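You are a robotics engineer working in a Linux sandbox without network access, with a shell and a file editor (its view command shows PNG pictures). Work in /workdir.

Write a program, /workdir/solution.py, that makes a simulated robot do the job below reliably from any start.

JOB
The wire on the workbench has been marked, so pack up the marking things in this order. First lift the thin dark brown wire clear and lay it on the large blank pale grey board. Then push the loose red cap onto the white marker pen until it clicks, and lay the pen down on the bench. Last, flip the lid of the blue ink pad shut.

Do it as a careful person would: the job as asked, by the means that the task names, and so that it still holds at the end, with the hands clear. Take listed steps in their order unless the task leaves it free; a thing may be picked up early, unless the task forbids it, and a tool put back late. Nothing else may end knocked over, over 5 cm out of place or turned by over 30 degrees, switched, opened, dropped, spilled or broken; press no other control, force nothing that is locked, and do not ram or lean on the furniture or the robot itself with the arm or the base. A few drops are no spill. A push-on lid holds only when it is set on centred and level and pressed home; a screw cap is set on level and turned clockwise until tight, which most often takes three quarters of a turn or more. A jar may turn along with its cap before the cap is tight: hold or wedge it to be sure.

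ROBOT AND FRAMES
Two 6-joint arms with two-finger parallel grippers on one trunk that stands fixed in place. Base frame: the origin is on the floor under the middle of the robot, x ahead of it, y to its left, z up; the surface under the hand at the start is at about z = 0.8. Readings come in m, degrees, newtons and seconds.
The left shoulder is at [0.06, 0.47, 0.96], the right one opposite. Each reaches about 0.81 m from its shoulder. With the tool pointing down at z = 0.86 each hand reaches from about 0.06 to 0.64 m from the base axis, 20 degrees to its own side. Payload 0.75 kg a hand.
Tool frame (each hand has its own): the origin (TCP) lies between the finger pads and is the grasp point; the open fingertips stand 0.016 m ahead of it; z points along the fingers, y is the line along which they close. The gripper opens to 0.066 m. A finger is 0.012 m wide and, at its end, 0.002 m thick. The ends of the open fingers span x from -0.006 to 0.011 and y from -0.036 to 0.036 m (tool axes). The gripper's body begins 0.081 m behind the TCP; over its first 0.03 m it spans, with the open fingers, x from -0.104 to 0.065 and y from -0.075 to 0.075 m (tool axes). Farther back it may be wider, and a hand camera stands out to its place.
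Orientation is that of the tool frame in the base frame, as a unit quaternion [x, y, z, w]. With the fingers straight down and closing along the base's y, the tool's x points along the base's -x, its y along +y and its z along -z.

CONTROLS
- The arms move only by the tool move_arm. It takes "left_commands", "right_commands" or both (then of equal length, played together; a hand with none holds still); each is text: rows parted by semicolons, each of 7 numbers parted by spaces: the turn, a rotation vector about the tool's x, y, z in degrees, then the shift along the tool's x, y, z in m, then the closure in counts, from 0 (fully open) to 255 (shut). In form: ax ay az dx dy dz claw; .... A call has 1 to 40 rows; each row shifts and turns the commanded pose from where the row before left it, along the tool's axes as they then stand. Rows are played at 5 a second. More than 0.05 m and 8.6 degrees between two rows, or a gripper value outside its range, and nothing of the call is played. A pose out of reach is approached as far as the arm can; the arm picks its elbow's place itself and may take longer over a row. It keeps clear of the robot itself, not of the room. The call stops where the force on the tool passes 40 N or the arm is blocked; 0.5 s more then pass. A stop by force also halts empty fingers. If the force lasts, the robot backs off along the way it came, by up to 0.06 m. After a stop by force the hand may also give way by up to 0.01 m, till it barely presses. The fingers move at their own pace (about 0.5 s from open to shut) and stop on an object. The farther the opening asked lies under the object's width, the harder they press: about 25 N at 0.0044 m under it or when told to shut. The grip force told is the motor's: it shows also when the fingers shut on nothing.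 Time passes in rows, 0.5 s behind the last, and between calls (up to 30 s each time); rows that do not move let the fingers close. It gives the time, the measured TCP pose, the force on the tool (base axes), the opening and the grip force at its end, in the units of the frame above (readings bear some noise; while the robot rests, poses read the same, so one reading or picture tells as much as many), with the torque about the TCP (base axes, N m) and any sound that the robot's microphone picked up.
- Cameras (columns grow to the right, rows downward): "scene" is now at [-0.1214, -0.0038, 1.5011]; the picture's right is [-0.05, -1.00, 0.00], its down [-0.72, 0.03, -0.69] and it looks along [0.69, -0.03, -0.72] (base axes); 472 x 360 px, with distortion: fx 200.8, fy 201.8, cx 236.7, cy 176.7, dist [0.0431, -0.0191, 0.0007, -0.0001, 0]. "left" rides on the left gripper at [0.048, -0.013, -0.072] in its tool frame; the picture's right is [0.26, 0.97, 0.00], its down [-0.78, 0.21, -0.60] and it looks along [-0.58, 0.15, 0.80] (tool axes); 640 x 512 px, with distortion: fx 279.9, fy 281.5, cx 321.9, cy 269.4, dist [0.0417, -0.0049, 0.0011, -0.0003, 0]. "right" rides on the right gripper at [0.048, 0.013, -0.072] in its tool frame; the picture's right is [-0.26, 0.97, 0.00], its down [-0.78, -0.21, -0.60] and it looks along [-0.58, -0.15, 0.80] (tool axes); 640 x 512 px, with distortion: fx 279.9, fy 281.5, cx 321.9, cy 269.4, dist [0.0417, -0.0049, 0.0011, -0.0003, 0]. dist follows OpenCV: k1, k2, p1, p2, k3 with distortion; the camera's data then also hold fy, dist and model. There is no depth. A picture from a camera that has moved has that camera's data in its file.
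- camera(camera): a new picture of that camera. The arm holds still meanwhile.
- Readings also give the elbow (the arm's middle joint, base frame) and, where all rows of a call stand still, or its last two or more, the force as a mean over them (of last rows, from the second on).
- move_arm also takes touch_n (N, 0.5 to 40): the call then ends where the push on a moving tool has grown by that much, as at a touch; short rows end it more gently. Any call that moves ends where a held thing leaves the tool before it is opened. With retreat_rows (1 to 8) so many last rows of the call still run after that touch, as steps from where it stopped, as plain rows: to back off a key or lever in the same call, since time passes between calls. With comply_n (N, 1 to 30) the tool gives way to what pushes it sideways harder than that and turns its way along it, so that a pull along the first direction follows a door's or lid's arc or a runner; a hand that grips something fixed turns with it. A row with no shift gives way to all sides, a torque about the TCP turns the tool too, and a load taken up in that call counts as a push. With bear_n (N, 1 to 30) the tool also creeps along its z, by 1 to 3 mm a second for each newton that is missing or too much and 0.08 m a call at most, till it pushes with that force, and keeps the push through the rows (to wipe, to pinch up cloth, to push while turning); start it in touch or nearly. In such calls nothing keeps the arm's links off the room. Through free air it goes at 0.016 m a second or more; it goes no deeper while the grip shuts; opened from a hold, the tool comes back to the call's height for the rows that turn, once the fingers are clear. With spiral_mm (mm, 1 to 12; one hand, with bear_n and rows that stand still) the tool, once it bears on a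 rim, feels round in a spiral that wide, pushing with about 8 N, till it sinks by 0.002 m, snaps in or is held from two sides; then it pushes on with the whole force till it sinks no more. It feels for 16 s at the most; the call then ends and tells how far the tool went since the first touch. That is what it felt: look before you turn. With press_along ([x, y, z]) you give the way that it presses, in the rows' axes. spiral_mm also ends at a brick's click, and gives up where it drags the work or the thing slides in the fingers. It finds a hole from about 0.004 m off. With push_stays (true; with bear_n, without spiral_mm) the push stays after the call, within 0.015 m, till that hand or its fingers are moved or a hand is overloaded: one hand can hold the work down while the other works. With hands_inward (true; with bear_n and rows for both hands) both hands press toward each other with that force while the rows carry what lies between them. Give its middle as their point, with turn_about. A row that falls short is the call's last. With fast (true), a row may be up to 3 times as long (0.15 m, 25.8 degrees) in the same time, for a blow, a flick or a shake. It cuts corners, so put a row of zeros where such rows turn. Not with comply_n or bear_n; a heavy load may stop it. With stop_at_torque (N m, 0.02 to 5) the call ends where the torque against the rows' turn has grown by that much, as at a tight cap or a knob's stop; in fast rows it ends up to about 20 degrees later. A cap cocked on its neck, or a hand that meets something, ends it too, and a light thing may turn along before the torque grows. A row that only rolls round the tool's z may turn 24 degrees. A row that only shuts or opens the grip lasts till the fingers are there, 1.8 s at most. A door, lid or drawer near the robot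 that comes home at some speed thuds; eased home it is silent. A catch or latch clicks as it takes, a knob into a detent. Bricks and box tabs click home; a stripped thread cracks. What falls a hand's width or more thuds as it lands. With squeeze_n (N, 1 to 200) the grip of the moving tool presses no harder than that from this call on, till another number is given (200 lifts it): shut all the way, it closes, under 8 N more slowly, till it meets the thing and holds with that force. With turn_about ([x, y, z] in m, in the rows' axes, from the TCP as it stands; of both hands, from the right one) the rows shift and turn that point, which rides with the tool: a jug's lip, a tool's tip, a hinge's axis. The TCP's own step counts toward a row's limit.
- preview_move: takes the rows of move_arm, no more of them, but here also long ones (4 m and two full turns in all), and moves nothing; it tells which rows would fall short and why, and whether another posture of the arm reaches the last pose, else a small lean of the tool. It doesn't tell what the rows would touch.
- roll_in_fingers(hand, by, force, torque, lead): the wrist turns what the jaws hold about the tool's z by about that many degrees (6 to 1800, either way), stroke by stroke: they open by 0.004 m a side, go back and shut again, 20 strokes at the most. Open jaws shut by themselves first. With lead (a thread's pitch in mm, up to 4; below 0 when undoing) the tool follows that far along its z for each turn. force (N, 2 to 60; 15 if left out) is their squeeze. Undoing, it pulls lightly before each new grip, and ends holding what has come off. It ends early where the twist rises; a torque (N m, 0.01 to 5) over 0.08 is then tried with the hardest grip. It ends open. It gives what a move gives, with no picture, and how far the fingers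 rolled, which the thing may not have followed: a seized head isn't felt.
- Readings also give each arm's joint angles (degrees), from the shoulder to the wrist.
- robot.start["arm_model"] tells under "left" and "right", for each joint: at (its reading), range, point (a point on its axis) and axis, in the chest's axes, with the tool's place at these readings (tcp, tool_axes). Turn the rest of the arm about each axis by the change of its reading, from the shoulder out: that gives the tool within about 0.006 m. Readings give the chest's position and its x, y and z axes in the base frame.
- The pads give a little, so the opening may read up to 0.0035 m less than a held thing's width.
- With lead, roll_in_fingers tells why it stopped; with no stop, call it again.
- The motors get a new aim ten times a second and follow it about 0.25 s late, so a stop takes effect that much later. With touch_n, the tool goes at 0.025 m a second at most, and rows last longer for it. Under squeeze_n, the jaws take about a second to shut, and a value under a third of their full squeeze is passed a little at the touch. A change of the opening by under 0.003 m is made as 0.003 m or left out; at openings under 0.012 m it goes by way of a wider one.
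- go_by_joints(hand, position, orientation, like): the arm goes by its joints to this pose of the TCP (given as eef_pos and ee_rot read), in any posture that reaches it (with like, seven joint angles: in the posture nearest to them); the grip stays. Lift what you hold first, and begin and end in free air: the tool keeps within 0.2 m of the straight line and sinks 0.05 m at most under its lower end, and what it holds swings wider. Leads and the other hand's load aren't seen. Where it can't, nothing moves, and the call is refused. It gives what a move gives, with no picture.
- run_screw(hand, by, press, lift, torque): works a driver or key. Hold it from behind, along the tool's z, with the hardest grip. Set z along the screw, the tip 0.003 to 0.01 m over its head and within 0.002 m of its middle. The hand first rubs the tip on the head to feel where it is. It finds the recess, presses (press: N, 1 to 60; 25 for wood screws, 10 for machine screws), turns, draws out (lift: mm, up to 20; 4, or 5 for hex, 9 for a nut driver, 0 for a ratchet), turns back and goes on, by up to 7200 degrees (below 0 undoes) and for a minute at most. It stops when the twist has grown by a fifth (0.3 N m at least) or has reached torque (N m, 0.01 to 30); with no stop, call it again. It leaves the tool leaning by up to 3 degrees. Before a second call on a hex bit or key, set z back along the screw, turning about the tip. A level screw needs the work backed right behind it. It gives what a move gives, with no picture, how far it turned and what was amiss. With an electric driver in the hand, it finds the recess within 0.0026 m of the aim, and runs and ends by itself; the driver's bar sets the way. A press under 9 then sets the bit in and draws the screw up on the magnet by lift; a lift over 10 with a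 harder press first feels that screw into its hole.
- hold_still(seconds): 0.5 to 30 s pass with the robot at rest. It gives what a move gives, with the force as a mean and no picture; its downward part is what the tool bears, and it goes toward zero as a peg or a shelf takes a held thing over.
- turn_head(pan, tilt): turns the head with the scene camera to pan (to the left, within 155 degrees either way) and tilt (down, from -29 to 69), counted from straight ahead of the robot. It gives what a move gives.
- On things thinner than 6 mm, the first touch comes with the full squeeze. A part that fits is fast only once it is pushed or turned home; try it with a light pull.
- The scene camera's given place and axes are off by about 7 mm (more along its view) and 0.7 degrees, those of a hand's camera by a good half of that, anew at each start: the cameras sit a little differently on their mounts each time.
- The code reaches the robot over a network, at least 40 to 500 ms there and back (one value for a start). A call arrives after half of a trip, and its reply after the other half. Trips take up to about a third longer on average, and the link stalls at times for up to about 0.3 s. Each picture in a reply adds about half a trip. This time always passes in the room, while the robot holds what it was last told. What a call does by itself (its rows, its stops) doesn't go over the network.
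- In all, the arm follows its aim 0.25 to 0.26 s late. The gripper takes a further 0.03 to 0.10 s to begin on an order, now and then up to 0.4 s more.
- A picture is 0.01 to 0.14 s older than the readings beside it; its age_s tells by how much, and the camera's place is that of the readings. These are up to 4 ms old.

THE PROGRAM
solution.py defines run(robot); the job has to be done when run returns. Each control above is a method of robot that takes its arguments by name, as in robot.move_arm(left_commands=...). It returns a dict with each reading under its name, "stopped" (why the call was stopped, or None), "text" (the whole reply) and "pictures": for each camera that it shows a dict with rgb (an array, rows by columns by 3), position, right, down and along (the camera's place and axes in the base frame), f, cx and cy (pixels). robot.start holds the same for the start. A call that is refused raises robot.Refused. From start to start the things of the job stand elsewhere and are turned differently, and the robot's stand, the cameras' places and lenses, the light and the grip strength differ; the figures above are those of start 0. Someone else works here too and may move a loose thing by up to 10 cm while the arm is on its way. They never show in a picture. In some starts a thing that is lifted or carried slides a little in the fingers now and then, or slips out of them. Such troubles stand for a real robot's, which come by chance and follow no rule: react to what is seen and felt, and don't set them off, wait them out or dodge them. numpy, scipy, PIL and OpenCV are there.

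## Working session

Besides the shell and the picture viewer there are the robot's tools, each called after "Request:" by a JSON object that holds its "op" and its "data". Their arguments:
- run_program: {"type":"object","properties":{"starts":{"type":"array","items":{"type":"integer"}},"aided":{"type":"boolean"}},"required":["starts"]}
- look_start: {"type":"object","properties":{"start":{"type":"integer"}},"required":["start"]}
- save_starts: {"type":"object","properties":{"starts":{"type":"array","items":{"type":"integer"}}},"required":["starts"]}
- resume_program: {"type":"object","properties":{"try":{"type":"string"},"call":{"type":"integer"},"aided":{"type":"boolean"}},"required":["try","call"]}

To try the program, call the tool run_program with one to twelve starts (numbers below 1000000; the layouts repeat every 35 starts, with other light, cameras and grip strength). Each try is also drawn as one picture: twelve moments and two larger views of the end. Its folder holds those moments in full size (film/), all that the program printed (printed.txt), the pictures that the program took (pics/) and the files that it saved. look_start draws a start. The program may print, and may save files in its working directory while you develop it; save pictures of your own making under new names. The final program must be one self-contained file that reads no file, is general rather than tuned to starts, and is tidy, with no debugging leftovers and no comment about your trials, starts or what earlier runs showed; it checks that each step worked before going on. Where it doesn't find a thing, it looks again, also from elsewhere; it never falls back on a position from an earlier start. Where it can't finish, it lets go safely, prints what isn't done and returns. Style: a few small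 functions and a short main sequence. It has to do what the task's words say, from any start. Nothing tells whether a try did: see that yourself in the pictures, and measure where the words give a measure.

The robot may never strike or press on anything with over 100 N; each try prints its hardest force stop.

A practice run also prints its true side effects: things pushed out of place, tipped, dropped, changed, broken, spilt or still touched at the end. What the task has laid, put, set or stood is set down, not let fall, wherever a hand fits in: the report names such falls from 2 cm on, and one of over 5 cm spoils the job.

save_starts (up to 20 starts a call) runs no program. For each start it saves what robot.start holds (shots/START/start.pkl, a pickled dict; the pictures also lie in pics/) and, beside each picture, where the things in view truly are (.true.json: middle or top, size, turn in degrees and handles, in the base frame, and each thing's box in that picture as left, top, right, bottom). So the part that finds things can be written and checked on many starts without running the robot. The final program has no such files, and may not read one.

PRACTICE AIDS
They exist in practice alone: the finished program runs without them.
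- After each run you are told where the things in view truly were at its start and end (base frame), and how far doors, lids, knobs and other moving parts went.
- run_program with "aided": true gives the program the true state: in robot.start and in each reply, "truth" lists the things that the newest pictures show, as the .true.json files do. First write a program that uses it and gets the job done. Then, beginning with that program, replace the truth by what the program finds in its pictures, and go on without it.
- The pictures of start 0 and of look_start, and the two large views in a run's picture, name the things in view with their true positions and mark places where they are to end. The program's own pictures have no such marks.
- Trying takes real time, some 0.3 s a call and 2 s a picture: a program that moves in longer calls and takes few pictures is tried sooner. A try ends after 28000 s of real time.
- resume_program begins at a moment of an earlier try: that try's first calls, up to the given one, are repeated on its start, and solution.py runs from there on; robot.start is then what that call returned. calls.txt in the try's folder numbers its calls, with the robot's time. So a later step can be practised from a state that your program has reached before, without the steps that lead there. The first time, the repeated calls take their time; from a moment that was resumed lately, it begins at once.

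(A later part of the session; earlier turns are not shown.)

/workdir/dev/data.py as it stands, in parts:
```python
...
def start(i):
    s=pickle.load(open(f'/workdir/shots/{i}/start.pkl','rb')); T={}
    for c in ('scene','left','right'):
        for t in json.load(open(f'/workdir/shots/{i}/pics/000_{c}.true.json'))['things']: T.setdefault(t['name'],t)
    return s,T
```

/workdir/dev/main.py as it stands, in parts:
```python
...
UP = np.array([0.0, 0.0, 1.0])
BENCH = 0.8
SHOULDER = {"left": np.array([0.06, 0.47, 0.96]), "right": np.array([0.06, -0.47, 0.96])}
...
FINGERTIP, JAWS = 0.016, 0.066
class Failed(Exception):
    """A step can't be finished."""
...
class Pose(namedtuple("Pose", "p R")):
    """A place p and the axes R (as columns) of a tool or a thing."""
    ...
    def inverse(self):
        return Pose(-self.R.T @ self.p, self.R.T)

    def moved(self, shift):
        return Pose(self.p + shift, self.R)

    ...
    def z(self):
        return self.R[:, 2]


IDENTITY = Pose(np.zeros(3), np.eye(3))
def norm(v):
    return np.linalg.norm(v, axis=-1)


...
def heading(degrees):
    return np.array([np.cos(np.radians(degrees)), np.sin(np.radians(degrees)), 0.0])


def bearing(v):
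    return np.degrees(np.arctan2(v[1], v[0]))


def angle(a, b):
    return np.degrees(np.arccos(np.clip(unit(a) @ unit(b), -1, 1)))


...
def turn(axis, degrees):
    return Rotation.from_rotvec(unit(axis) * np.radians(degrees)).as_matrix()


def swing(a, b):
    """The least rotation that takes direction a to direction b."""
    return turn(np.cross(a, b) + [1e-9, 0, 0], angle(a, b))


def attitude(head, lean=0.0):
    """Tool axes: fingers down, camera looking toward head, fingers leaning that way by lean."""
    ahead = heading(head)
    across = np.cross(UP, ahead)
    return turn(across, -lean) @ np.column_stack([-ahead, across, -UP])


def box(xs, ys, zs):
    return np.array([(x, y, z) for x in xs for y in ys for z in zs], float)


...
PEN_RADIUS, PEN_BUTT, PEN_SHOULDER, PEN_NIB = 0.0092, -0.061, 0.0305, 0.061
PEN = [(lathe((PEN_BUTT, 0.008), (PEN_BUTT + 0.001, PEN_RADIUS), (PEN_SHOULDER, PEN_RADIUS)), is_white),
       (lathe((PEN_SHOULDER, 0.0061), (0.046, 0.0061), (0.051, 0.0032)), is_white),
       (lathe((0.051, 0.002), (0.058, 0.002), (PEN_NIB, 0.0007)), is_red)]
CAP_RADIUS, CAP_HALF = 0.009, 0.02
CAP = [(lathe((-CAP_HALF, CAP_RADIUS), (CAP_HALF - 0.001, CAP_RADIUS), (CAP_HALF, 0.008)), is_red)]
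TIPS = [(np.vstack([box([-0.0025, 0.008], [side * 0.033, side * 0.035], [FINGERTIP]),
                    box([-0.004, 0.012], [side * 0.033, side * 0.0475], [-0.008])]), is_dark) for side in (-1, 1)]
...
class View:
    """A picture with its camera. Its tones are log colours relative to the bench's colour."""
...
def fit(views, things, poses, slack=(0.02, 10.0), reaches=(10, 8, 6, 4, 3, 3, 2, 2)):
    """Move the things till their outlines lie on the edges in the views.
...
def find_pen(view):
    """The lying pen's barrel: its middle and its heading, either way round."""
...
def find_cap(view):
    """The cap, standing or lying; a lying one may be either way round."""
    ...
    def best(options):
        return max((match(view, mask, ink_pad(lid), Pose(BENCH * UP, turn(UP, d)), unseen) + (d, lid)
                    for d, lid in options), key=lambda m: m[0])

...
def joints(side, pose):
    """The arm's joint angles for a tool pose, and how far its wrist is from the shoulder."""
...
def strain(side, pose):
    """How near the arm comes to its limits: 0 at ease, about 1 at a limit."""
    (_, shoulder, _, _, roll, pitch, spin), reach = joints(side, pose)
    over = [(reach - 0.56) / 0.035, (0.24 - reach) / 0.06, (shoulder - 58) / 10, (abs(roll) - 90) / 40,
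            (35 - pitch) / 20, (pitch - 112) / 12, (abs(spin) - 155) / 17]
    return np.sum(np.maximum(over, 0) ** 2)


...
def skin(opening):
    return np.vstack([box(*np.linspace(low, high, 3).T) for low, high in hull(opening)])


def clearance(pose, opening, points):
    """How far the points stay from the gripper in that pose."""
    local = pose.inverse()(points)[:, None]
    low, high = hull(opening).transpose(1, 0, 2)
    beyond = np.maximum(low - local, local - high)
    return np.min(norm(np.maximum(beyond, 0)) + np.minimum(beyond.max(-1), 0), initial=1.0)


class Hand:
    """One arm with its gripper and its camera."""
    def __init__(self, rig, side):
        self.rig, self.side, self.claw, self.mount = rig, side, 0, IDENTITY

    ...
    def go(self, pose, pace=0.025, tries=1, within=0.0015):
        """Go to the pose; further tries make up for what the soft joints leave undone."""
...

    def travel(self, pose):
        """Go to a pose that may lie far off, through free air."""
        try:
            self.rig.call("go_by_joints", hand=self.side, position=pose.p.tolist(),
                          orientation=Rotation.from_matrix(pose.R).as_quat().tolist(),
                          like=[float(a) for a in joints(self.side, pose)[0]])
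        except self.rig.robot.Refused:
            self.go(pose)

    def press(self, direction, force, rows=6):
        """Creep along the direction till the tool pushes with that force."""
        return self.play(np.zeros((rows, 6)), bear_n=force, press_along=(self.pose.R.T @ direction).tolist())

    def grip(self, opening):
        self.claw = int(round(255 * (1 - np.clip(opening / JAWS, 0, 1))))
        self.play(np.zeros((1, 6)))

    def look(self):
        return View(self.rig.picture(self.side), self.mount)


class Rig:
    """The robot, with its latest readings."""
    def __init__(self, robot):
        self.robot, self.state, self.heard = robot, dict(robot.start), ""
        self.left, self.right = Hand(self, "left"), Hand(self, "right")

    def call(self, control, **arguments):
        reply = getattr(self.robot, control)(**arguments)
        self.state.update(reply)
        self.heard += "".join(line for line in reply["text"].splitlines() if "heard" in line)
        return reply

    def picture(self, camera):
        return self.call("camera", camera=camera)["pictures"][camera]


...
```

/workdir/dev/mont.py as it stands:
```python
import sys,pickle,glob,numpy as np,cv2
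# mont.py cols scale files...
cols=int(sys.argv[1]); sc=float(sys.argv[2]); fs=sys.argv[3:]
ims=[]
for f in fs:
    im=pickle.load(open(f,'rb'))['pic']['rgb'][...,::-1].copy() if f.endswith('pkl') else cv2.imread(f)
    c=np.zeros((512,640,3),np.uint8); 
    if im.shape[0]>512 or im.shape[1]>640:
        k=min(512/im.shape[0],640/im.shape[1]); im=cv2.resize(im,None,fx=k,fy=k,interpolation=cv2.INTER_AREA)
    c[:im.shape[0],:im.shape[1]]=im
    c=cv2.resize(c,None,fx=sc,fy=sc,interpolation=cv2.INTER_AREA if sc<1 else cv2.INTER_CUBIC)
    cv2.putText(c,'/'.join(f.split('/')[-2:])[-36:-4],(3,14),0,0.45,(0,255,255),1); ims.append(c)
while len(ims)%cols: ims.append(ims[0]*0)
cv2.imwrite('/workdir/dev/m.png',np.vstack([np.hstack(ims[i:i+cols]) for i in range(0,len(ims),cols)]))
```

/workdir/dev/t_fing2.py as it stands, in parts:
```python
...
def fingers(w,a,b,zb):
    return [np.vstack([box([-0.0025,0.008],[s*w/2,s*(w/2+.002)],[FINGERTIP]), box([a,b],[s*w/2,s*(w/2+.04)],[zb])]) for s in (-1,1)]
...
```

```bash
cd /workdir; cat > dev/build.py <<'E'
import glob,sys,re
src=''.join(open(f).read() for f in sorted(glob.glob('/workdir/src/*.py')))
open('/workdir/dev/main.py','w').write(src+'\n\ndef dbg(*a): pass\n')
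clean=''.join(l for l in src.splitlines(True) if not l.strip().startswith('dbg('))
open('/workdir/dev/final.py','w').write(clean)
E
cat > dev/spy.py <<'E'
import pickle,sys,time,traceback,numpy as np
np.set_printoptions(precision=4,suppress=True,linewidth=220)
def log(*a):
    with open('log.txt','a') as f: print(*a,file=f)
class Spy:
    def __init__(s,robot):
        s.robot=robot; s.start=robot.start; s.Refused=robot.Refused; s.state=dict(robot.start); s.n=0; s.k=0; s.truth={}
        for t in robot.start.get('truth',[]): s.truth[t['name']]=t
    def __getattr__(s,name):
        def f(**kw):
            fr=[x.name for x in traceback.extract_stack()[:-1] if x.filename.endswith(('main.py','solution.py')) and x.name not in('call','play','run','picture','follow')]
            try: r=getattr(s.robot,name)(**kw)
            except s.Refused as e: log('   REFUSED',name,'/'.join(fr),str(e)[:200]); raise
            s.state.update(r); s.k+=1
            for t in r.get('truth') or []: s.truth[t['name']]=t
            if name=='camera':
                s.n+=1; tag=[x for x in fr if x not in('look','<lambda>','<listcomp>','<genexpr>')][-1]
                pickle.dump({'pic':r['pictures'][kw['camera']],'state':{k:v for k,v in s.state.items() if k not in('pictures','text','arm_model')},'truth':r.get('truth')},open(f"{s.n:03d}_{kw['camera']}_{tag}.pkl",'wb'))
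                log('#%d PIC %d %s'%(s.k,s.n,kw['camera']),'/'.join(fr))
            else:
                out=''
                for sd in ('left','right'):
                    if kw.get('hand')==sd or sd+'_commands' in kw or name=='hold_still':
                        out+=' %s %s F%s o%.4f g%.0f'%(sd[0].upper(),np.array(s.state[sd+'_eef_pos']),np.array(s.state[sd+'_ft_force']).round(0),s.state[sd+'_opening'],s.state[sd+'_grip_force'])
                log('#%d t%.1f %s'%(s.k,s.state['t'],'/'.join(fr[-3:])),out,'STOP '+str(r['stopped']) if r['stopped'] else '')
            for l in r['text'].split('\n'):
                if l.strip() and not l.startswith(('t:','left_','right_','chest','head','left joints','right joints','taken')): log('      >>',l[:200])
            return r
        return f
def attach(main,robot):
    s=Spy(robot)
    def dbg(*a):
        out=[]
        for x in a:
            if isinstance(x,main.Pose): out.append('[p%s z%s]'%(x.p,x.z.round(3)))
            elif isinstance(x,str) and x.startswith('@'): out.append(str({k:v for k,v in s.truth.get(x[1:],{}).items() if k in('centre','yaw','tilt','now')}))
            elif isinstance(x,(float,np.floating)): out.append('%.4f'%x)
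            else: out.append(x)
        log('    *',*out)
    main.dbg=dbg
    return s
E
cat > src/e_take.py <<'E'


# ---------------------------------------------------------------- looking for things and taking them

PARK = {"left": Pose(np.array([0.28, 0.5, 1.02]), attitude(0)), "right": Pose(np.array([0.28, -0.5, 1.02]), attitude(0))}
FAR, NEAR = 0.12, 0.04


def cramp(gap, least):
    return np.maximum(1 - gap / least, 0) ** 2


def hardship(side, pose, opening, obstacles):
    """The cost of a tool pose: strain, and nearness of the gripper to the bench and the obstacles."""
    body = pose(skin(opening)[54:])[:, 2].min() - BENCH
    return strain(side, pose) + cramp(body, 0.02) + cramp(clearance(pose, opening, obstacles), 0.015)


def easiest(hand, point, heads, opening, lean=0):
    """Cost and pose of the easiest grasp at the point, with the tool facing one of these ways."""
    poses = [(Pose(point, attitude(head, tilt)), tilt) for head in heads for tilt in range(-35, 55, 5)]
    return min(((hardship(hand.side, pose, opening, hand.rig.obstacles) + ((tilt - lean) / 50) ** 2, pose)
                for pose, tilt in poses), key=lambda option: option[0])


def above(pose, height):
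    return pose.moved(pose.z * height / pose.z[2])


def park(hand):
    hand.rise(0.95)
    hand.travel(PARK[hand.side])


def overview(rig):
    for hand in rig.left, rig.right:
        if not hand.holds():
            park(hand)
    return View(rig.picture("scene"))


def search(hand, spot, name):
    """What spot finds in a view from the head, or else from the hand at several places."""
    found = spot(overview(hand.rig))
    for x, y in (0.3, 0.2), (0.25, 0.0), (0.3, -0.2), (0.25, 0.35), (0.25, -0.35):
        if found is None and strain(hand.side, Pose(np.array([x, y, 1.0]), attitude(0))) < 3:
            hand.travel(Pose(np.array([x, y, 1.0]), attitude(0)))
            found = spot(hand.look())
    if found is None:
        raise Failed(f"the {name} is nowhere to be seen")
    return found


def home_in(hand, spot, name):
    """Bring the open hand just over the grasp that spot finds, looking again on the way."""
    hand.grip(JAWS)
    grasp, height = search(hand, spot, name), FAR
    for _ in range(9):
        if height == FAR:
            hand.rise(grasp.p[2] + FAR - 0.01)
            hand.travel(above(grasp, FAR))
        else:
            hand.go(above(grasp, NEAR), tries=2, within=0.004)
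        seen = spot(hand.look())
        dbg('home_in', name, height, grasp, seen)
        if seen is None:
            grasp, height = grasp if height == NEAR else search(hand, spot, name), FAR
            continue
        off = norm(seen.p - grasp.p) + 0.001 * angle(seen.R[:, 1], grasp.R[:, 1])
        if height == NEAR and off < 0.025:
            return seen
        grasp, height = seen, NEAR if off < 0.06 else FAR
    raise Failed(f"the hand doesn't get to the {name}")


def touch_down(hand, force=2):
    """Lower the tool till it rests on something, then take the load off."""
    for _ in range(6):
        before = hand.pose.p[2]
        if not hand.press(-UP, force) or before - hand.pose.p[2] < 0.002:
            break
    hand.go(hand.pose.moved(0.002 * UP))
E
python3 - <<'E'
p='/workdir/src/d_hand.py'; s=open(p).read()
s=s.replace('''    def travel(self, pose):
        """Go to a pose that may lie far off, through free air."""
        try:''','''    def rise(self, z):
        """Draw the hand back and up, at least to that height."""
        if self.pose.p[2] < z - 0.01:
            self.go(self.pose.moved((z - self.pose.p[2]) * (UP - self.pose.z * [0.7, 0.7, 0])))

    def travel(self, pose):
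        """Go to a pose that may lie far off, through free air."""
        if norm(pose.p - self.pose.p) < 0.015 and norm(pose.R - self.pose.R).max() < 0.08:
            return
        try:''')
s=s.replace('''    def look(self):
        return View(self.rig.picture(self.side), self.mount)
''','''    def holds(self):
        return self.claw == 255 and self.opening > 0.0015

    def look(self):
        """A view from the hand. The open fingertips in it tell how the camera sits on its mount."""
        view = View(self.rig.picture(self.side), self.mount)
        if self.opening > JAWS - 0.001 and self.sureness < 0.5:
            (tips,), share = fit([view], [TIPS], [self.pose], (0.004, 0.4), (24, 20, 12, 6, 3, 2))
            dbg('mount', self.side, share, (view.pose.inverse() * self.pose * tips.inverse() * view.pose).p)
            if share[0, 0] > self.sureness:
                change = view.pose.inverse() * self.pose * tips.inverse() * view.pose
                self.mount, self.sureness, view.pose = self.mount * change, share[0, 0], view.pose * change
        return view
''')
s=s.replace('''self.rig, self.side, self.claw, self.mount = rig, side, 0, IDENTITY''','''self.rig, self.side, self.claw = rig, side, 0
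        self.mount, self.sureness = IDENTITY, 0.3
        self.held = IDENTITY''')
s=s.replace('''        self.left, self.right = Hand(self, "left"), Hand(self, "right")
''','''        self.left, self.right = Hand(self, "left"), Hand(self, "right")
        self.obstacles = np.zeros((0, 3))
''')
open(p,'w').write(s)
E
cat > src/f_cap.py <<'E'


# ---------------------------------------------------------------- the cap and the pen

SEATED = Pose((PEN_SHOULDER + CAP_HALF) * UP, np.eye(3))
END_FOR_END = Pose(np.zeros(3), turn([1, 0, 0], 180))
WAITING = np.array([0.42, 0.12, 0.89])


def best_fit(view, thing, guesses, **options):
    """The share of the outline found and the pose, for the guess that fits best."""
    fits = [fit([view], [thing], [guess], **options) for guess in guesses]
    return max(((shares[0, 0], poses[0]) for poses, shares in fits), key=lambda option: option[0])


def take_cap(hand):
    """Take the cap near its closed end and note how it lies in the fingers."""
    def spot(view):
        nonlocal cap
        cap = find_cap(view)
        if cap is None:
            return None
        if norm(view.pose.p - cap.p) < 0.3:
            share, cap = best_fit(view, CAP, [cap], slack=(0.01, 2.0))
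            dbg('cap', share, cap, '@marker cap')
        toward = bearing(cap.p - SHOULDER[hand.side])
        grasp = easiest(hand, cap.p + 0.009 * UP, toward + np.arange(-45, 46, 15), 0.04, lean=25)[1]
        return grasp.moved(0.003 * -grasp.R[:, 0])

    cap = None
    grasp = home_in(hand, spot, "cap")
    hand.go(grasp, pace=0.012, tries=3)
    hand.grip(0)
    hand.held = hand.pose.inverse() * cap
    hand.go(hand.pose.moved(0.06 * UP))


def take_pen(hand):
    """Take the pen by its middle, nib ahead, and note how it lies in the fingers."""
    def spot(view):
        nonlocal pen
        barrel = find_pen(view)
        if barrel is None:
            return None
        ends = sorted([barrel, barrel * END_FOR_END], key=lambda pose: pose.z[0])
        pen = ends[0]
        if norm(view.pose.p - pen.p) < 0.3:
            share, pen = best_fit(view, PEN, [end.moved(s * end.z) for end in ends for s in (-0.005, 0.015, 0.035)],
                                  slack=(0.01, 3.0))
            dbg('pen', share, pen, '@marker pen')
        grasp = easiest(hand, pen.p * [1, 1, 0] + (BENCH + FINGERTIP) * UP, [bearing(pen.z)], 0.04)[1]
        return grasp.moved(0.003 * -grasp.R[:, 0])

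    pen = None
    grasp = home_in(hand, spot, "pen")
    hand.grip(0.04)
    hand.go(above(grasp, 0.008), pace=0.012, tries=2)
    touch_down(hand)
    hand.grip(0)
    hand.held = Pose(np.array([0.003, 0, 0.006]), hand.pose.R.T @ pen.R)
    hand.go(hand.pose.moved(0.06 * UP))
    return pen


def feel(hand, thing):
    """Look at the held thing and note how it lies in the fingers now."""
    view = hand.look()
    held = Pose(hand.held.p * [1, 0, 1], swing(hand.held.z, hand.held.z * [1, 0, 1]) @ hand.held.R)
    guesses = [hand.pose * held.moved([x, 0, z]) for x in (-0.006, 0, 0.006) for z in (-0.006, 0, 0.006)]
    share, pose = best_fit(view, thing, guesses, slack=(0.005, 5.0))
    hand.held = hand.pose.inverse() * pose
    dbg('feel', hand.side, share, held, hand.held)


def plan_meeting(rig):
    """Easy, low poses of the right and the left tool at which the cap sits on the pen."""
    def costs(hand, seat):
        for roll in range(0, 360, 15):
            tool = seat * Pose(np.zeros(3), turn(UP, roll)) * hand.held.inverse()
            if strain(hand.side, tool) < 1:
                yield hardship(hand.side, tool, 0.018, rig.obstacles) + joints(hand.side, tool)[1], tool

    options = []
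    for place in box([0.38, 0.43], [-0.03, 0.03], [0.9, 0.95]):
        for axis in [turn(heading(d + 90), 30) @ UP for d in range(0, 360, 30)]:
            pen = Pose(place, swing(UP, axis))
            rights = sorted(costs(rig.right, pen), key=lambda option: option[0])[:2]
            lefts = list(costs(rig.left, pen * SEATED)) if rights else []
            options += [(a + b + 0.5 * (right.R[:, 1] @ left.R[:, 1]) ** 2 + place @ [-1, 0, 2], right, left)
                        for a, right in rights for b, left in lefts]
    for cost, right, left in sorted(options, key=lambda option: option[0]):
        if min(clearance(right, 0.018, left(skin(0.018))), clearance(left, 0.018, right(skin(0.018)))) > 0.01:
            dbg('meeting', cost, right, left, np.round(joints('right', right)[0]), np.round(joints('left', left)[0]))
            return right, left
    raise Failed("the hands can't bring cap and pen together")
E
cat > solution.py <<'E'
import sys; sys.path.insert(0,'/workdir/dev')
import main, spy
from main import *
def run(robot):
    robot=spy.attach(main,robot); dbg=main.dbg
    rig=Rig(robot); L,R=rig.left,rig.right
    rig.call('turn_head',pan=0,tilt=48)
    take_cap(L); L.go(Pose(WAITING,L.pose.R)); feel(L,CAP)
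    take_pen(R); feel(R,PEN)
    r,l=plan_meeting(rig); axis=(r*R.held).z
    L.rise(0.98); R.rise(.95); R.travel(r.moved([0,0,.05])); R.go(r,tries=2)
    L.travel(l.moved(.10*axis)); L.go(l.moved(.06*axis),tries=2)
    L.look(); R.look(); rig.picture('scene'); dbg('@marker pen','@marker cap')
    L.go(l.moved(.045*axis),tries=2)
    L.look(); R.look(); dbg('@marker pen','@marker cap')
    pickle_held={'L':L.held,'R':R.held,'Lm':L.mount,'Rm':R.mount}
    import pickle; pickle.dump({k:tuple(v) for k,v in pickle_held.items()},open('held.pk','wb'))
E
python3 dev/build.py
```

```text
(no output)
```

Request:
{"op": "run_program", "data": {"starts": [3,8,22], "aided": true}}

```text
start 3: the program crashed; ended at 57 s after 43 calls; force stops 0; side effects: marker/cap is still touched; picture: runs/007_start3/film.png
truly, at the start (base frame, m): brown wire middle [0.524, -0.032, 0.803]; blank backing board middle [0.503, 0.234, 0.801], turned -158.0 degrees; marker pen middle [0.299, -0.18, 0.809], turned -90.0 degrees; ink pad lid middle [0.624, -0.306, 0.84], turned to 110.1 degrees (shut 0.0, open 179.0); marker cap middle [0.33, -0.05, 0.82], turned -90.0 degrees; staple gun lever middle [0.382, -0.468, 0.811], turned to -0.0 degrees (shut 0.0, open 26.0); staple gun middle [0.426, -0.466, 0.811], turned -73.0 degrees; magazine catch middle [0.456, -0.529, 0.811], turned to -0.0 degrees (shut 0.0, open 28.0); ink pad middle [0.6, -0.355, 0.807], turned -26.0 degrees
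truly, at the end (base frame, m): brown wire middle [0.524, -0.032, 0.803]; blank backing board middle [0.503, 0.234, 0.801], turned -158.0 degrees; marker pen middle [0.299, -0.18, 0.809], turned -90.0 degrees; ink pad lid middle [0.624, -0.306, 0.84], turned to 110.1 degrees (shut 0.0, open 179.0); marker cap middle [0.425, 0.123, 0.893], turned -90.0 degrees; staple gun middle [0.426, -0.466, 0.811], turned -73.0 degrees; staple gun lever middle [0.382, -0.468, 0.811], turned to -0.0 degrees (shut 0.0, open 26.0); ink pad middle [0.6, -0.355, 0.807], turned -26.0 degrees; staple magazine middle [0.462, -0.486, 0.811], slid to 0.0003 (shut 0.0, open 0.09); magazine catch middle [0.456, -0.529, 0.811], turned to -0.0 degrees (shut 0.0, open 28.0); board offcut middle [0.419, -0.593, 0.776], turned -90.0 degrees
truly, parts that move: ink pad lid turns from 0 (shut) to 179 (open) degrees: 110.1 at the start, 110.1 to 110.1 on the way, 110.1 at the end; staple gun lever turns from 0 (shut) to 26 (open) degrees: -0 at the start, -0 to -0 on the way, -0 at the end; magazine catch turns from 0 (shut) to 28 (open) degrees: -0 at the start, -0 to -0 on the way, -0 at the end; staple magazine slides from 0 (shut) to 90 (open) mm: 0.3 at the start, 0.3 to 0.3 on the way, 0.3 at the end
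Traceback (most recent call last):
  File "solution.py", line 9, in run
    take_pen(R); feel(R,PEN)
    ~~~~~~~~^^^
  File "/workdir/dev/main.py", line 708, in take_pen
    grasp = home_in(hand, spot, "pen")
  File "/workdir/dev/main.py", line 644, in home_in
    raise Failed(f"the hand doesn't get to the {name}")
main.Failed: the hand doesn't get to the pen

start 8: the program crashed; ended at 79 s after 51 calls; force stops 0; side effects: marker/cap on the floor; marker was pushed out of place; marker is still touched; picture: runs/007_start8/film.png
truly, at the start (base frame, m): brown wire middle [0.524, -0.032, 0.803]; blank backing board middle [0.617, 0.273, 0.801], turned 32.0 degrees; marker pen middle [0.299, -0.18, 0.809], turned -90.0 degrees; ink pad lid middle [0.519, -0.375, 0.84], turned to 110.1 degrees (shut 0.0, open 179.0); staple gun middle [0.426, -0.466, 0.811], turned -73.0 degrees; staple gun lever middle [0.382, -0.468, 0.811], turned to -0.0 degrees (shut 0.0, open 26.0); staple magazine middle [0.462, -0.486, 0.811], slid to 0.0003 (shut 0.0, open 0.09); marker cap middle [0.33, -0.05, 0.82], turned -90.0 degrees; board offcut middle [0.493, -0.483, 0.801], turned -90.0 degrees; magazine catch middle [0.456, -0.529, 0.811], turned to -0.0 degrees (shut 0.0, open 28.0); ink pad middle [0.573, -0.376, 0.807], turned 88.0 degrees; board offcut middle [0.419, -0.593, 0.776], turned -90.0 degrees; packing tape roll middle [0.411, -0.638, 0.799], turned -90.0 degrees; moulding chip middle [0.458, -0.625, 0.777], turned -90.0 degrees; staple box middle [0.563, -0.618, 0.789], turned 179.0 degrees; moulding length middle [0.665, -0.549, 0.782], turned -1.0 degrees
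truly, at the end (base frame, m): brown wire middle [0.524, -0.032, 0.803]; blank backing board middle [0.617, 0.273, 0.801], turned 32.0 degrees; marker pen middle [0.371, -0.035, 0.883], turned 104.0 degrees; staple gun middle [0.426, -0.466, 0.811], turned -73.0 degrees; staple gun lever middle [0.382, -0.468, 0.811], turned to -0.0 degrees (shut 0.0, open 26.0)
truly, parts that move: ink pad lid turns from 0 (shut) to 179 (open) degrees: 110.1 at the start, 110.1 to 110.1 on the way, 110.1 at the end; staple gun lever turns from 0 (shut) to 26 (open) degrees: -0 at the start, -0 to -0 on the way, -0 at the end; staple magazine slides from 0 (shut) to 90 (open) mm: 0.3 at the start, 0.3 to 0.3 on the way, 0.3 at the end; magazine catch turns from 0 (shut) to 28 (open) degrees: -0 at the start, -0 to -0 on the way, -0 at the end
Traceback (most recent call last):
  File "solution.py", line 13, in run
    L.look(); R.look(); rig.picture('scene'); dbg('@marker pen','@marker cap')
    ~~~~~~^^
  File "/workdir/dev/main.py", line 546, in look
    view = View(self.rig.picture(self.side), self.mount)
                ~~~~~~~~~~~~~~~~^^^^^^^^^^^
  File "/workdir/dev/main.py", line 571, in picture
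    return self.call("camera", camera=camera)["pictures"][camera]
           ~~~~~~~~~^^^^^^^^^^^^^^^^^^^^^^^^^
  File "/workdir/dev/main.py", line 565, in call
    reply = getattr(self.robot, control)(**arguments)
  File "/workdir/dev/spy.py", line 17, in f
    s.n+=1; tag=[x for x in fr if x not in('look','<lambda>','<listcomp>','<genexpr>')][-1]
                ~~~~~~~~~~~~~~~~~~~~~~~~~~~~~~~~~~~~~~~~~~~~~~~~~~~~~~~~~~~~~~~~~~~~~~~^^^^
IndexError: list index out of range

start 22: the program crashed; ended at 61 s after 41 calls; force stops 0; side effects: marker was pushed out of place; marker is still touched; marker/cap is still touched; marker does not stay where it was left; picture: runs/007_start22/film.png
truly, at the start (base frame, m): brown wire middle [0.524, -0.032, 0.803]; blank backing board middle [0.45, 0.297, 0.801], turned -154.0 degrees; marker pen middle [0.299, -0.18, 0.809], turned -90.0 degrees; ink pad lid middle [0.569, -0.294, 0.84], turned to 110.1 degrees (shut 0.0, open 179.0); marker cap middle [0.33, -0.05, 0.82], turned -90.0 degrees; staple gun middle [0.426, -0.466, 0.811], turned -73.0 degrees; staple gun lever middle [0.382, -0.468, 0.811], turned to -0.0 degrees (shut 0.0, open 26.0); staple magazine middle [0.462, -0.486, 0.811], slid to 0.0003 (shut 0.0, open 0.09); board offcut middle [0.493, -0.483, 0.801], turned -90.0 degrees; magazine catch middle [0.456, -0.529, 0.811], turned to -0.0 degrees (shut 0.0, open 28.0); ink pad middle [0.617, -0.32, 0.807], turned 61.0 degrees; board offcut middle [0.419, -0.593, 0.776], turned -90.0 degrees; packing tape roll middle [0.411, -0.638, 0.799], turned -90.0 degrees; moulding chip middle [0.458, -0.625, 0.777], turned -90.0 degrees
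truly, at the end (base frame, m): brown wire middle [0.524, -0.032, 0.803]; blank backing board middle [0.45, 0.297, 0.801], turned -154.0 degrees; marker pen middle [0.371, 0.031, 0.889], turned 107.0 degrees; ink pad lid middle [0.569, -0.294, 0.84], turned to 110.1 degrees (shut 0.0, open 179.0); marker cap middle [0.369, 0.091, 0.992], turned -88.0 degrees; ink pad middle [0.617, -0.32, 0.807], turned 61.0 degrees
truly, parts that move: ink pad lid turns from 0 (shut) to 179 (open) degrees: 110.1 at the start, 110.1 to 110.1 on the way, 110.1 at the end; staple gun lever turns from 0 (shut) to 26 (open) degrees: -0 at the start, -0 to -0 on the way, -0 at the end; staple magazine slides from 0 (shut) to 90 (open) mm: 0.3 at the start, 0.3 to 0.3 on the way, 0.3 at the end; magazine catch turns from 0 (shut) to 28 (open) degrees: -0 at the start, -0 to -0 on the way, -0 at the end
Traceback (most recent call last):
  File "solution.py", line 13, in run
    L.look(); R.look(); rig.picture('scene'); dbg('@marker pen','@marker cap')
    ~~~~~~^^
  File "/workdir/dev/main.py", line 546, in look
    view = View(self.rig.picture(self.side), self.mount)
                ~~~~~~~~~~~~~~~~^^^^^^^^^^^
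  File "/workdir/dev/main.py", line 571, in picture
    return self.call("camera", camera=camera)["pictures"][camera]
           ~~~~~~~~~^^^^^^^^^^^^^^^^^^^^^^^^^
  File "/workdir/dev/main.py", line 565, in call
    reply = getattr(self.robot, control)(**arguments)
  File "/workdir/dev/spy.py", line 17, in f
    s.n+=1; tag=[x for x in fr if x not in('look','<lambda>','<listcomp>','<genexpr>')][-1]
                ~~~~~~~~~~~~~~~~~~~~~~~~~~~~~~~~~~~~~~~~~~~~~~~~~~~~~~~~~~~~~~~~~~~~~~~^^^^
IndexError: list index out of range
```

```bash
cd /workdir; sed -i "s/tag=\[x for x in fr if/tag=['run']+[x for x in fr if/; s/'<genexpr>')\]\[-1\]/'<genexpr>')]; tag=tag[-1]/" dev/spy.py; cut -c1-210 runs/007_start8/log.txt; grep '\*' runs/007_start3/log.txt | cut -c1-200 | tail -22
```

```text
#1 t1.2   
#2 t2.1 take_cap/home_in/grip  L [0.2902 0.0119 1.0518] F[ 2. -5.  3.] o0.0660 g0 
#3 t4.7 overview/park/travel  L [0.2813 0.4996 1.0155] F[13.  1.  5.] o0.0660 g0 
#4 t6.1 overview/park/travel  R [ 0.2826 -0.4987  1.0162] F[12. -0.  5.] o0.0660 g0 
#5 PIC 1 scene take_cap/home_in/search/overview
#6 t8.5 take_cap/home_in/travel  L [0.3281 0.0102 0.9432] F[-11.  16.  -1.] o0.0660 g0 
#7 PIC 2 left take_cap/home_in/look
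    * mount left [[0.2477]] [-0.0009  0.0005  0.0001]
    * cap 1.0000 [p[ 0.3303 -0.0529  0.8166] z[ 0.019 -0.004  1.   ]] {'centre': [0.33, -0.05, 0.82], 'yaw': -90.0, 'tilt': 0}
    * home_in cap 0.1200 [p[ 0.3109 -0.0483  0.8303] z[-0.137 -0.4   -0.906]] [p[ 0.3294 -0.0555  0.8269] z[-0.128 -0.403 -0.906]]
#8 t10.5 take_cap/home_in/go  L [ 0.3357 -0.0402  0.8671] F[-12.  18.   2.] o0.0660 g0 
#9 PIC 3 left take_cap/home_in/look
    * mount left [[0.4118]] [-0.0011  0.0008 -0.0026]
    * cap 1.0000 [p[ 0.3303 -0.0504  0.8205] z[ 0.026 -0.026  0.999]] {'centre': [0.33, -0.05, 0.82], 'yaw': -90.0, 'tilt': 0}
    * home_in cap 0.0400 [p[ 0.3294 -0.0555  0.8269] z[-0.128 -0.403 -0.906]] [p[ 0.3294 -0.053   0.8308] z[-0.127 -0.403 -0.906]]
#10 t12.5 take_cap/go  L [ 0.3298 -0.0533  0.8308] F[-12.  19.   2.] o0.0660 g0 
#11 t13.8 take_cap/grip  L [ 0.33   -0.0542  0.8307] F[-9. 15.  2.] o0.0156 g32 
#12 t15.1 take_cap/go  L [ 0.3276 -0.0513  0.8634] F[-1.  1. -9.] o0.0156 g33 
#13 t17.4 go  L [0.4196 0.1134 0.8972] F[ 17. -13.  -5.] o0.0148 g33 
#14 PIC 4 left feel/look
    * feel left 0.8540 [p[ 0.0077 -0.      0.0076] z[-0.443 -0.    -0.897]] [p[0.0101 0.0006 0.0057] z[-0.427  0.003 -0.904]]
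#15 t18.6 take_pen/home_in/grip  R [ 0.2803 -0.4993  1.015 ] F[6. 1. 0.] o0.0660 g0 
#16 PIC 5 scene take_pen/home_in/search/overview
#17 t22.2 take_pen/home_in/travel  R [ 0.2867 -0.1809  0.9319] F[ -8. -11.  -2.] o0.0660 g0 
#18 PIC 6 right take_pen/home_in/look
    * mount right [[0.1733]] [-0.0053  0.0039  0.0034]
    * pen 0.9276 [p[ 0.33   -0.1982  0.8073] z[ 0.997 -0.07  -0.015]] {'centre': [0.299, -0.18, 0.809], 'yaw': -90.0, 'tilt': 90}
    * home_in pen 0.1200 [p[ 0.289 -0.176  0.816] z[ 0.  0. -1.]] [p[ 0.333  -0.1984  0.816 ] z[ 0.  0. -1.]]
#19 t26.8 take_pen/home_in/travel  R [ 0.3295 -0.2005  0.9314] F[-12. -12.  -2.] o0.0660 g0 
#20 PIC 7 right take_pen/home_in/look
    * mount right [[0.5191]] [-0.0042  0.0024  0.0066]
    * pen 1.0000 [p[ 0.2923 -0.1834  0.8077] z[-0.997  0.079  0.024]] {'centre': [0.299, -0.18, 0.809], 'yaw': -90.0, 'tilt': 90}
    * home_in pen 0.1200 [p[ 0.333  -0.1984  0.816 ] z[ 0.  0. -1.]] [p[ 0.2893 -0.1831  0.816 ] z[ 0.  0. -1.]]
#21 t31.2 take_pen/home_in/travel  R [ 0.29   -0.1849  0.9235] F[ 9. 10. -3.] o0.0660 g0 
#22 PIC 8 right take_pen/home_in/look
    * pen 0.9177 [p[ 0.3274 -0.1926  0.8041] z[ 0.997 -0.08  -0.013]] {'centre': [0.299, -0.18, 0.809], 'yaw': -90.0, 'tilt': 90}
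    * home_in pen 0.1200 [p[ 0.2893 -0.1831  0.816 ] z[ 0.  0. -1.]] [p[ 0.3304 -0.1928  0.816 ] z[ 0.  0. -1.]]
#23 t35.6 take_pen/home_in/travel  R [ 0.3271 -0.1953  0.9313] F[-12. -12.  -3.] o0.0660 g0 
#24 PIC 9 right take_pen/home_in/look
    * pen 1.0000 [p[ 0.2914 -0.1842  0.8081] z[-0.997  0.078  0.025]] {'centre': [0.299, -0.18, 0.809], 'yaw': -90.0, 'tilt': 90}
    * home_in pen 0.1200 [p[ 0.3304 -0.1928  0.816 ] z[ 0.  0. -1.]] [p[ 0.2884 -0.184   0.816 ] z[ 0.  0. -1.]]
#25 t40.0 take_pen/home_in/travel  R [ 0.2895 -0.1853  0.9235] F[11. 13. -1.] o0.0660 g0 
#26 PIC 10 right take_pen/home_in/look
    * pen 0.9187 [p[ 0.3267 -0.1924  0.8044] z[ 0.997 -0.08  -0.014]] {'centre': [0.299, -0.18, 0.809], 'yaw': -90.0, 'tilt': 90}
    * home_in pen 0.1200 [p[ 0.2884 -0.184   0.816 ] z[ 0.  0. -1.]] [p[ 0.3297 -0.1927  0.816 ] z[ 0.  0. -1.]]
#27 t44.4 take_pen/home_in/travel  R [ 0.326  -0.1951  0.9315] F[-12. -11.  -3.] o0.0660 g0 
#28 PIC 11 right take_pen/home_in/look
    * pen 0.9811 [p[ 0.2917 -0.1842  0.8077] z[-0.997  0.077  0.027]] {'centre': [0.299, -0.18, 0.809], 'yaw': -90.0, 'tilt': 90}
    * home_in pen 0.1200 [p[ 0.3297 -0.1927  0.816 ] z[ 0.  0. -1.]] [p[ 0.2887 -0.1839  0.816 ] z[ 0.  0. -1.]]
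#29 t48.8 take_pen/home_in/travel  R [ 0.29   -0.1849  0.9236] F[ 9. 12. -4.] o0.0660 g0 
#30 PIC 12 right take_pen/home_in/look
    * pen 0.9115 [p[ 0.2851 -0.1893  0.8049] z[-0.997  0.08   0.015]] {'centre': [0.299, -0.18, 0.809], 'yaw': -90.0, 'tilt': 90}
    * home_in pen 0.1200 [p[ 0.2887 -0.1839  0.816 ] z[ 0.  0. -1.]] [p[ 0.2822 -0.189   0.816 ] z[ 0.  0. -1.]]
#31 t51.4 take_pen/home_in/go  R [ 0.2821 -0.186   0.8695] F[3. 3. 7.] o0.0660 g0 
#32 t52.3 take_pen/home_in/go  R [ 0.2813 -0.1886  0.8559] F[0. 3. 7.] o0.0660 g0 
#33 PIC 13 right take_pen/home_in/look
    * pen 0.9881 [p[ 0.2931 -0.1904  0.8066] z[-0.995  0.092  0.039]] {'centre': [0.299, -0.18, 0.809], 'yaw': -90.0, 'tilt': 90}
    * home_in pen 0.0400 [p[ 0.2822 -0.189   0.816 ] z[ 0.  0. -1.]] [p[ 0.2901 -0.1901  0.816 ] z[ 0.  0. -1.]]
#34 t54.8 take_pen/grip  R [ 0.2814 -0.189   0.8539] F[-2. -3.  4.] o0.0400 g0 
#35 t56.0 take_pen/go  R [ 0.2895 -0.1883  0.8255] F[2. 3. 7.] o0.0400 g0 
#36 t56.9 take_pen/go  R [ 0.2907 -0.1907  0.8228] F[-2.  0.  4.] o0.0400 g0 
#37 t58.8 take_pen/touch_down/press  R [ 0.2908 -0.1918  0.8183] F[0. 3. 7.] o0.0400 g0 
#38 t60.7 take_pen/touch_down/press  R [ 0.2909 -0.1916  0.8176] F[-1.  0.  8.] o0.0400 g0 
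#39 t61.6 take_pen/touch_down/go  R [ 0.2908 -0.1917  0.8176] F[-1. -0.  3.] o0.0398 g0 
#40 t62.6 take_pen/grip  R [ 0.2908 -0.1925  0.8175] F[6. 7. 7.] o0.0169 g33 
#41 t63.9 take_pen/go  R [ 0.2869 -0.1977  0.864 ] F[ -0.  -2. -10.] o0.0169 g33 
#42 PIC 14 right feel/look
    * feel right 0.8604 [p[0.003 0.    0.006] z[-0.999  0.    -0.033]] [p[ 0.0047 -0.0002  0.0079] z[-0.998  0.003 -0.069]]
    * meeting 2.3103 [p[ 0.3781 -0.0345  0.9078] z[ 0.069  0.867 -0.493]] [p[ 0.3714 -0.0045  0.954 ] z[ 0.638 -0.383 -0.668]] [  41.   25.    0.  108.   95.   38. -138.] [ 65.  22.   0.  94. -51.  33. 105.]
#43 t67.6 rise/go  L [0.4251 0.1368 0.9686] F[ -1.  -1. -10.] o0.0148 g33 
#44 t69.1 rise/go  R [ 0.2886 -0.1964  0.9472] F[ -0.  -2. -10.] o0.0169 g33 
#45 t71.6 travel  R [ 0.3762 -0.0335  0.9559] F[3. 2. 6.] o0.0169 g33 
#46 t72.6 go  R [ 0.3794 -0.0352  0.9081] F[2. 4. 6.] o0.0169 g33 
#47 t73.5 go  R [ 0.3792 -0.0355  0.9073] F[4. 2. 6.] o0.0169 g33 
#48 t75.9 travel  L [0.3926 0.0904 0.9851] F[-4.  6. -1.] o0.0000 g25 STOP stopped (left hand): the held thing left the tool; the commanded pose is now the measured one
      >> heard: thud, thud
      >> stopped (left hand): the held thing left the tool; the commanded pose is now the measured one
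#49 t77.4 go  L [0.3588 0.0263 1.0055] F[-6. 15. -3.] o0.0000 g26 
      >> heard: thud
#50 t78.3 go  L [0.3563 0.0214 1.0065] F[-6. 17. -2.] o0.0000 g25 
    * home_in cap 0.0400 [p[ 0.3268 -0.0422  0.8255] z[-0.126 -0.404 -0.906]] [p[ 0.3268 -0.0531  0.8266] z[-0.129 -0.402 -0.906]]
    * feel left 0.8800 [p[0.0093 0.     0.0069] z[-0.441  0.    -0.897]] [p[ 0.0078 -0.0001  0.0065] z[-0.475 -0.02  -0.88 ]]
    * mount right [[0.2466]] [-0.0037  0.003   0.0023]
    * pen 0.9176 [p[ 0.3034 -0.195   0.8045] z[-0.997 -0.078 -0.008]] {'centre': [0.299, -0.18, 0.809], 'yaw': -90.0, 'tilt': 90}
    * home_in pen 0.1200 [p[ 0.303 -0.184  0.816] z[ 0.  0. -1.]] [p[ 0.3004 -0.1952  0.816 ] z[ 0.  0. -1.]]
    * mount right [[0.5265]] [-0.0035  0.002   0.0046]
    * pen 0.9148 [p[ 0.3316 -0.1827  0.8041] z[0.996 0.085 0.011]] {'centre': [0.299, -0.18, 0.809], 'yaw': -90.0, 'tilt': 90}
    * home_in pen 0.0400 [p[ 0.3004 -0.1952  0.816 ] z[ 0.  0. -1.]] [p[ 0.3346 -0.1825  0.816 ] z[ 0.  0. -1.]]
    * pen 0.9034 [p[ 0.3078 -0.1937  0.8028] z[-0.998 -0.07  -0.005]] {'centre': [0.299, -0.18, 0.809], 'yaw': -90.0, 'tilt': 90}
    * home_in pen 0.1200 [p[ 0.3346 -0.1825  0.816 ] z[ 0.  0. -1.]] [p[ 0.3048 -0.1939  0.816 ] z[ 0.  0. -1.]]
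    * pen 0.8906 [p[ 0.3042 -0.1905  0.8024] z[-0.997 -0.076 -0.001]] {'centre': [0.299, -0.18, 0.809], 'yaw': -90.0, 'tilt': 90}
    * home_in pen 0.1200 [p[ 0.3048 -0.1939  0.816 ] z[ 0.  0. -1.]] [p[ 0.3012 -0.1908  0.816 ] z[ 0.  0. -1.]]
    * pen 0.9234 [p[ 0.3441 -0.182   0.8045] z[0.996 0.085 0.004]] {'centre': [0.299, -0.18, 0.809], 'yaw': -90.0, 'tilt': 90}
    * home_in pen 0.0400 [p[ 0.3012 -0.1908  0.816 ] z[ 0.  0. -1.]] [p[ 0.3471 -0.1817  0.816 ] z[ 0.  0. -1.]]
    * pen 0.9441 [p[ 0.3075 -0.1946  0.8023] z[-0.998 -0.068  0.001]] {'centre': [0.299, -0.18, 0.809], 'yaw': -90.0, 'tilt': 90}
    * home_in pen 0.1200 [p[ 0.3471 -0.1817  0.816 ] z[ 0.  0. -1.]] [p[ 0.3045 -0.1948  0.816 ] z[ 0.  0. -1.]]
    * pen 0.9062 [p[ 0.3038 -0.1906  0.8027] z[-0.997 -0.077  0.004]] {'centre': [0.299, -0.18, 0.809], 'yaw': -90.0, 'tilt': 90}
    * home_in pen 0.1200 [p[ 0.3045 -0.1948  0.816 ] z[ 0.  0. -1.]] [p[ 0.3008 -0.1908  0.816 ] z[ 0.  0. -1.]]
    * pen 0.9186 [p[ 0.3459 -0.182   0.8048] z[0.996 0.085 0.01 ]] {'centre': [0.299, -0.18, 0.809], 'yaw': -90.0, 'tilt': 90}
    * home_in pen 0.0400 [p[ 0.3008 -0.1908  0.816 ] z[ 0.  0. -1.]] [p[ 0.3489 -0.1817  0.816 ] z[ 0.  0. -1.]]
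    * pen 0.9745 [p[ 0.3072 -0.1946  0.8026] z[-0.998 -0.065 -0.   ]] {'centre': [0.299, -0.18, 0.809], 'yaw': -90.0, 'tilt': 90}
    * home_in pen 0.1200 [p[ 0.3489 -0.1817  0.816 ] z[ 0.  0. -1.]] [p[ 0.3042 -0.1948  0.816 ] z[ 0.  0. -1.]]
```

```bash
cd /workdir; python3 dev/mont.py 4 0.55 runs/007_start8/0*.pkl runs/007_start3/00[6-9]*.pkl
```

```text
(no output)
```

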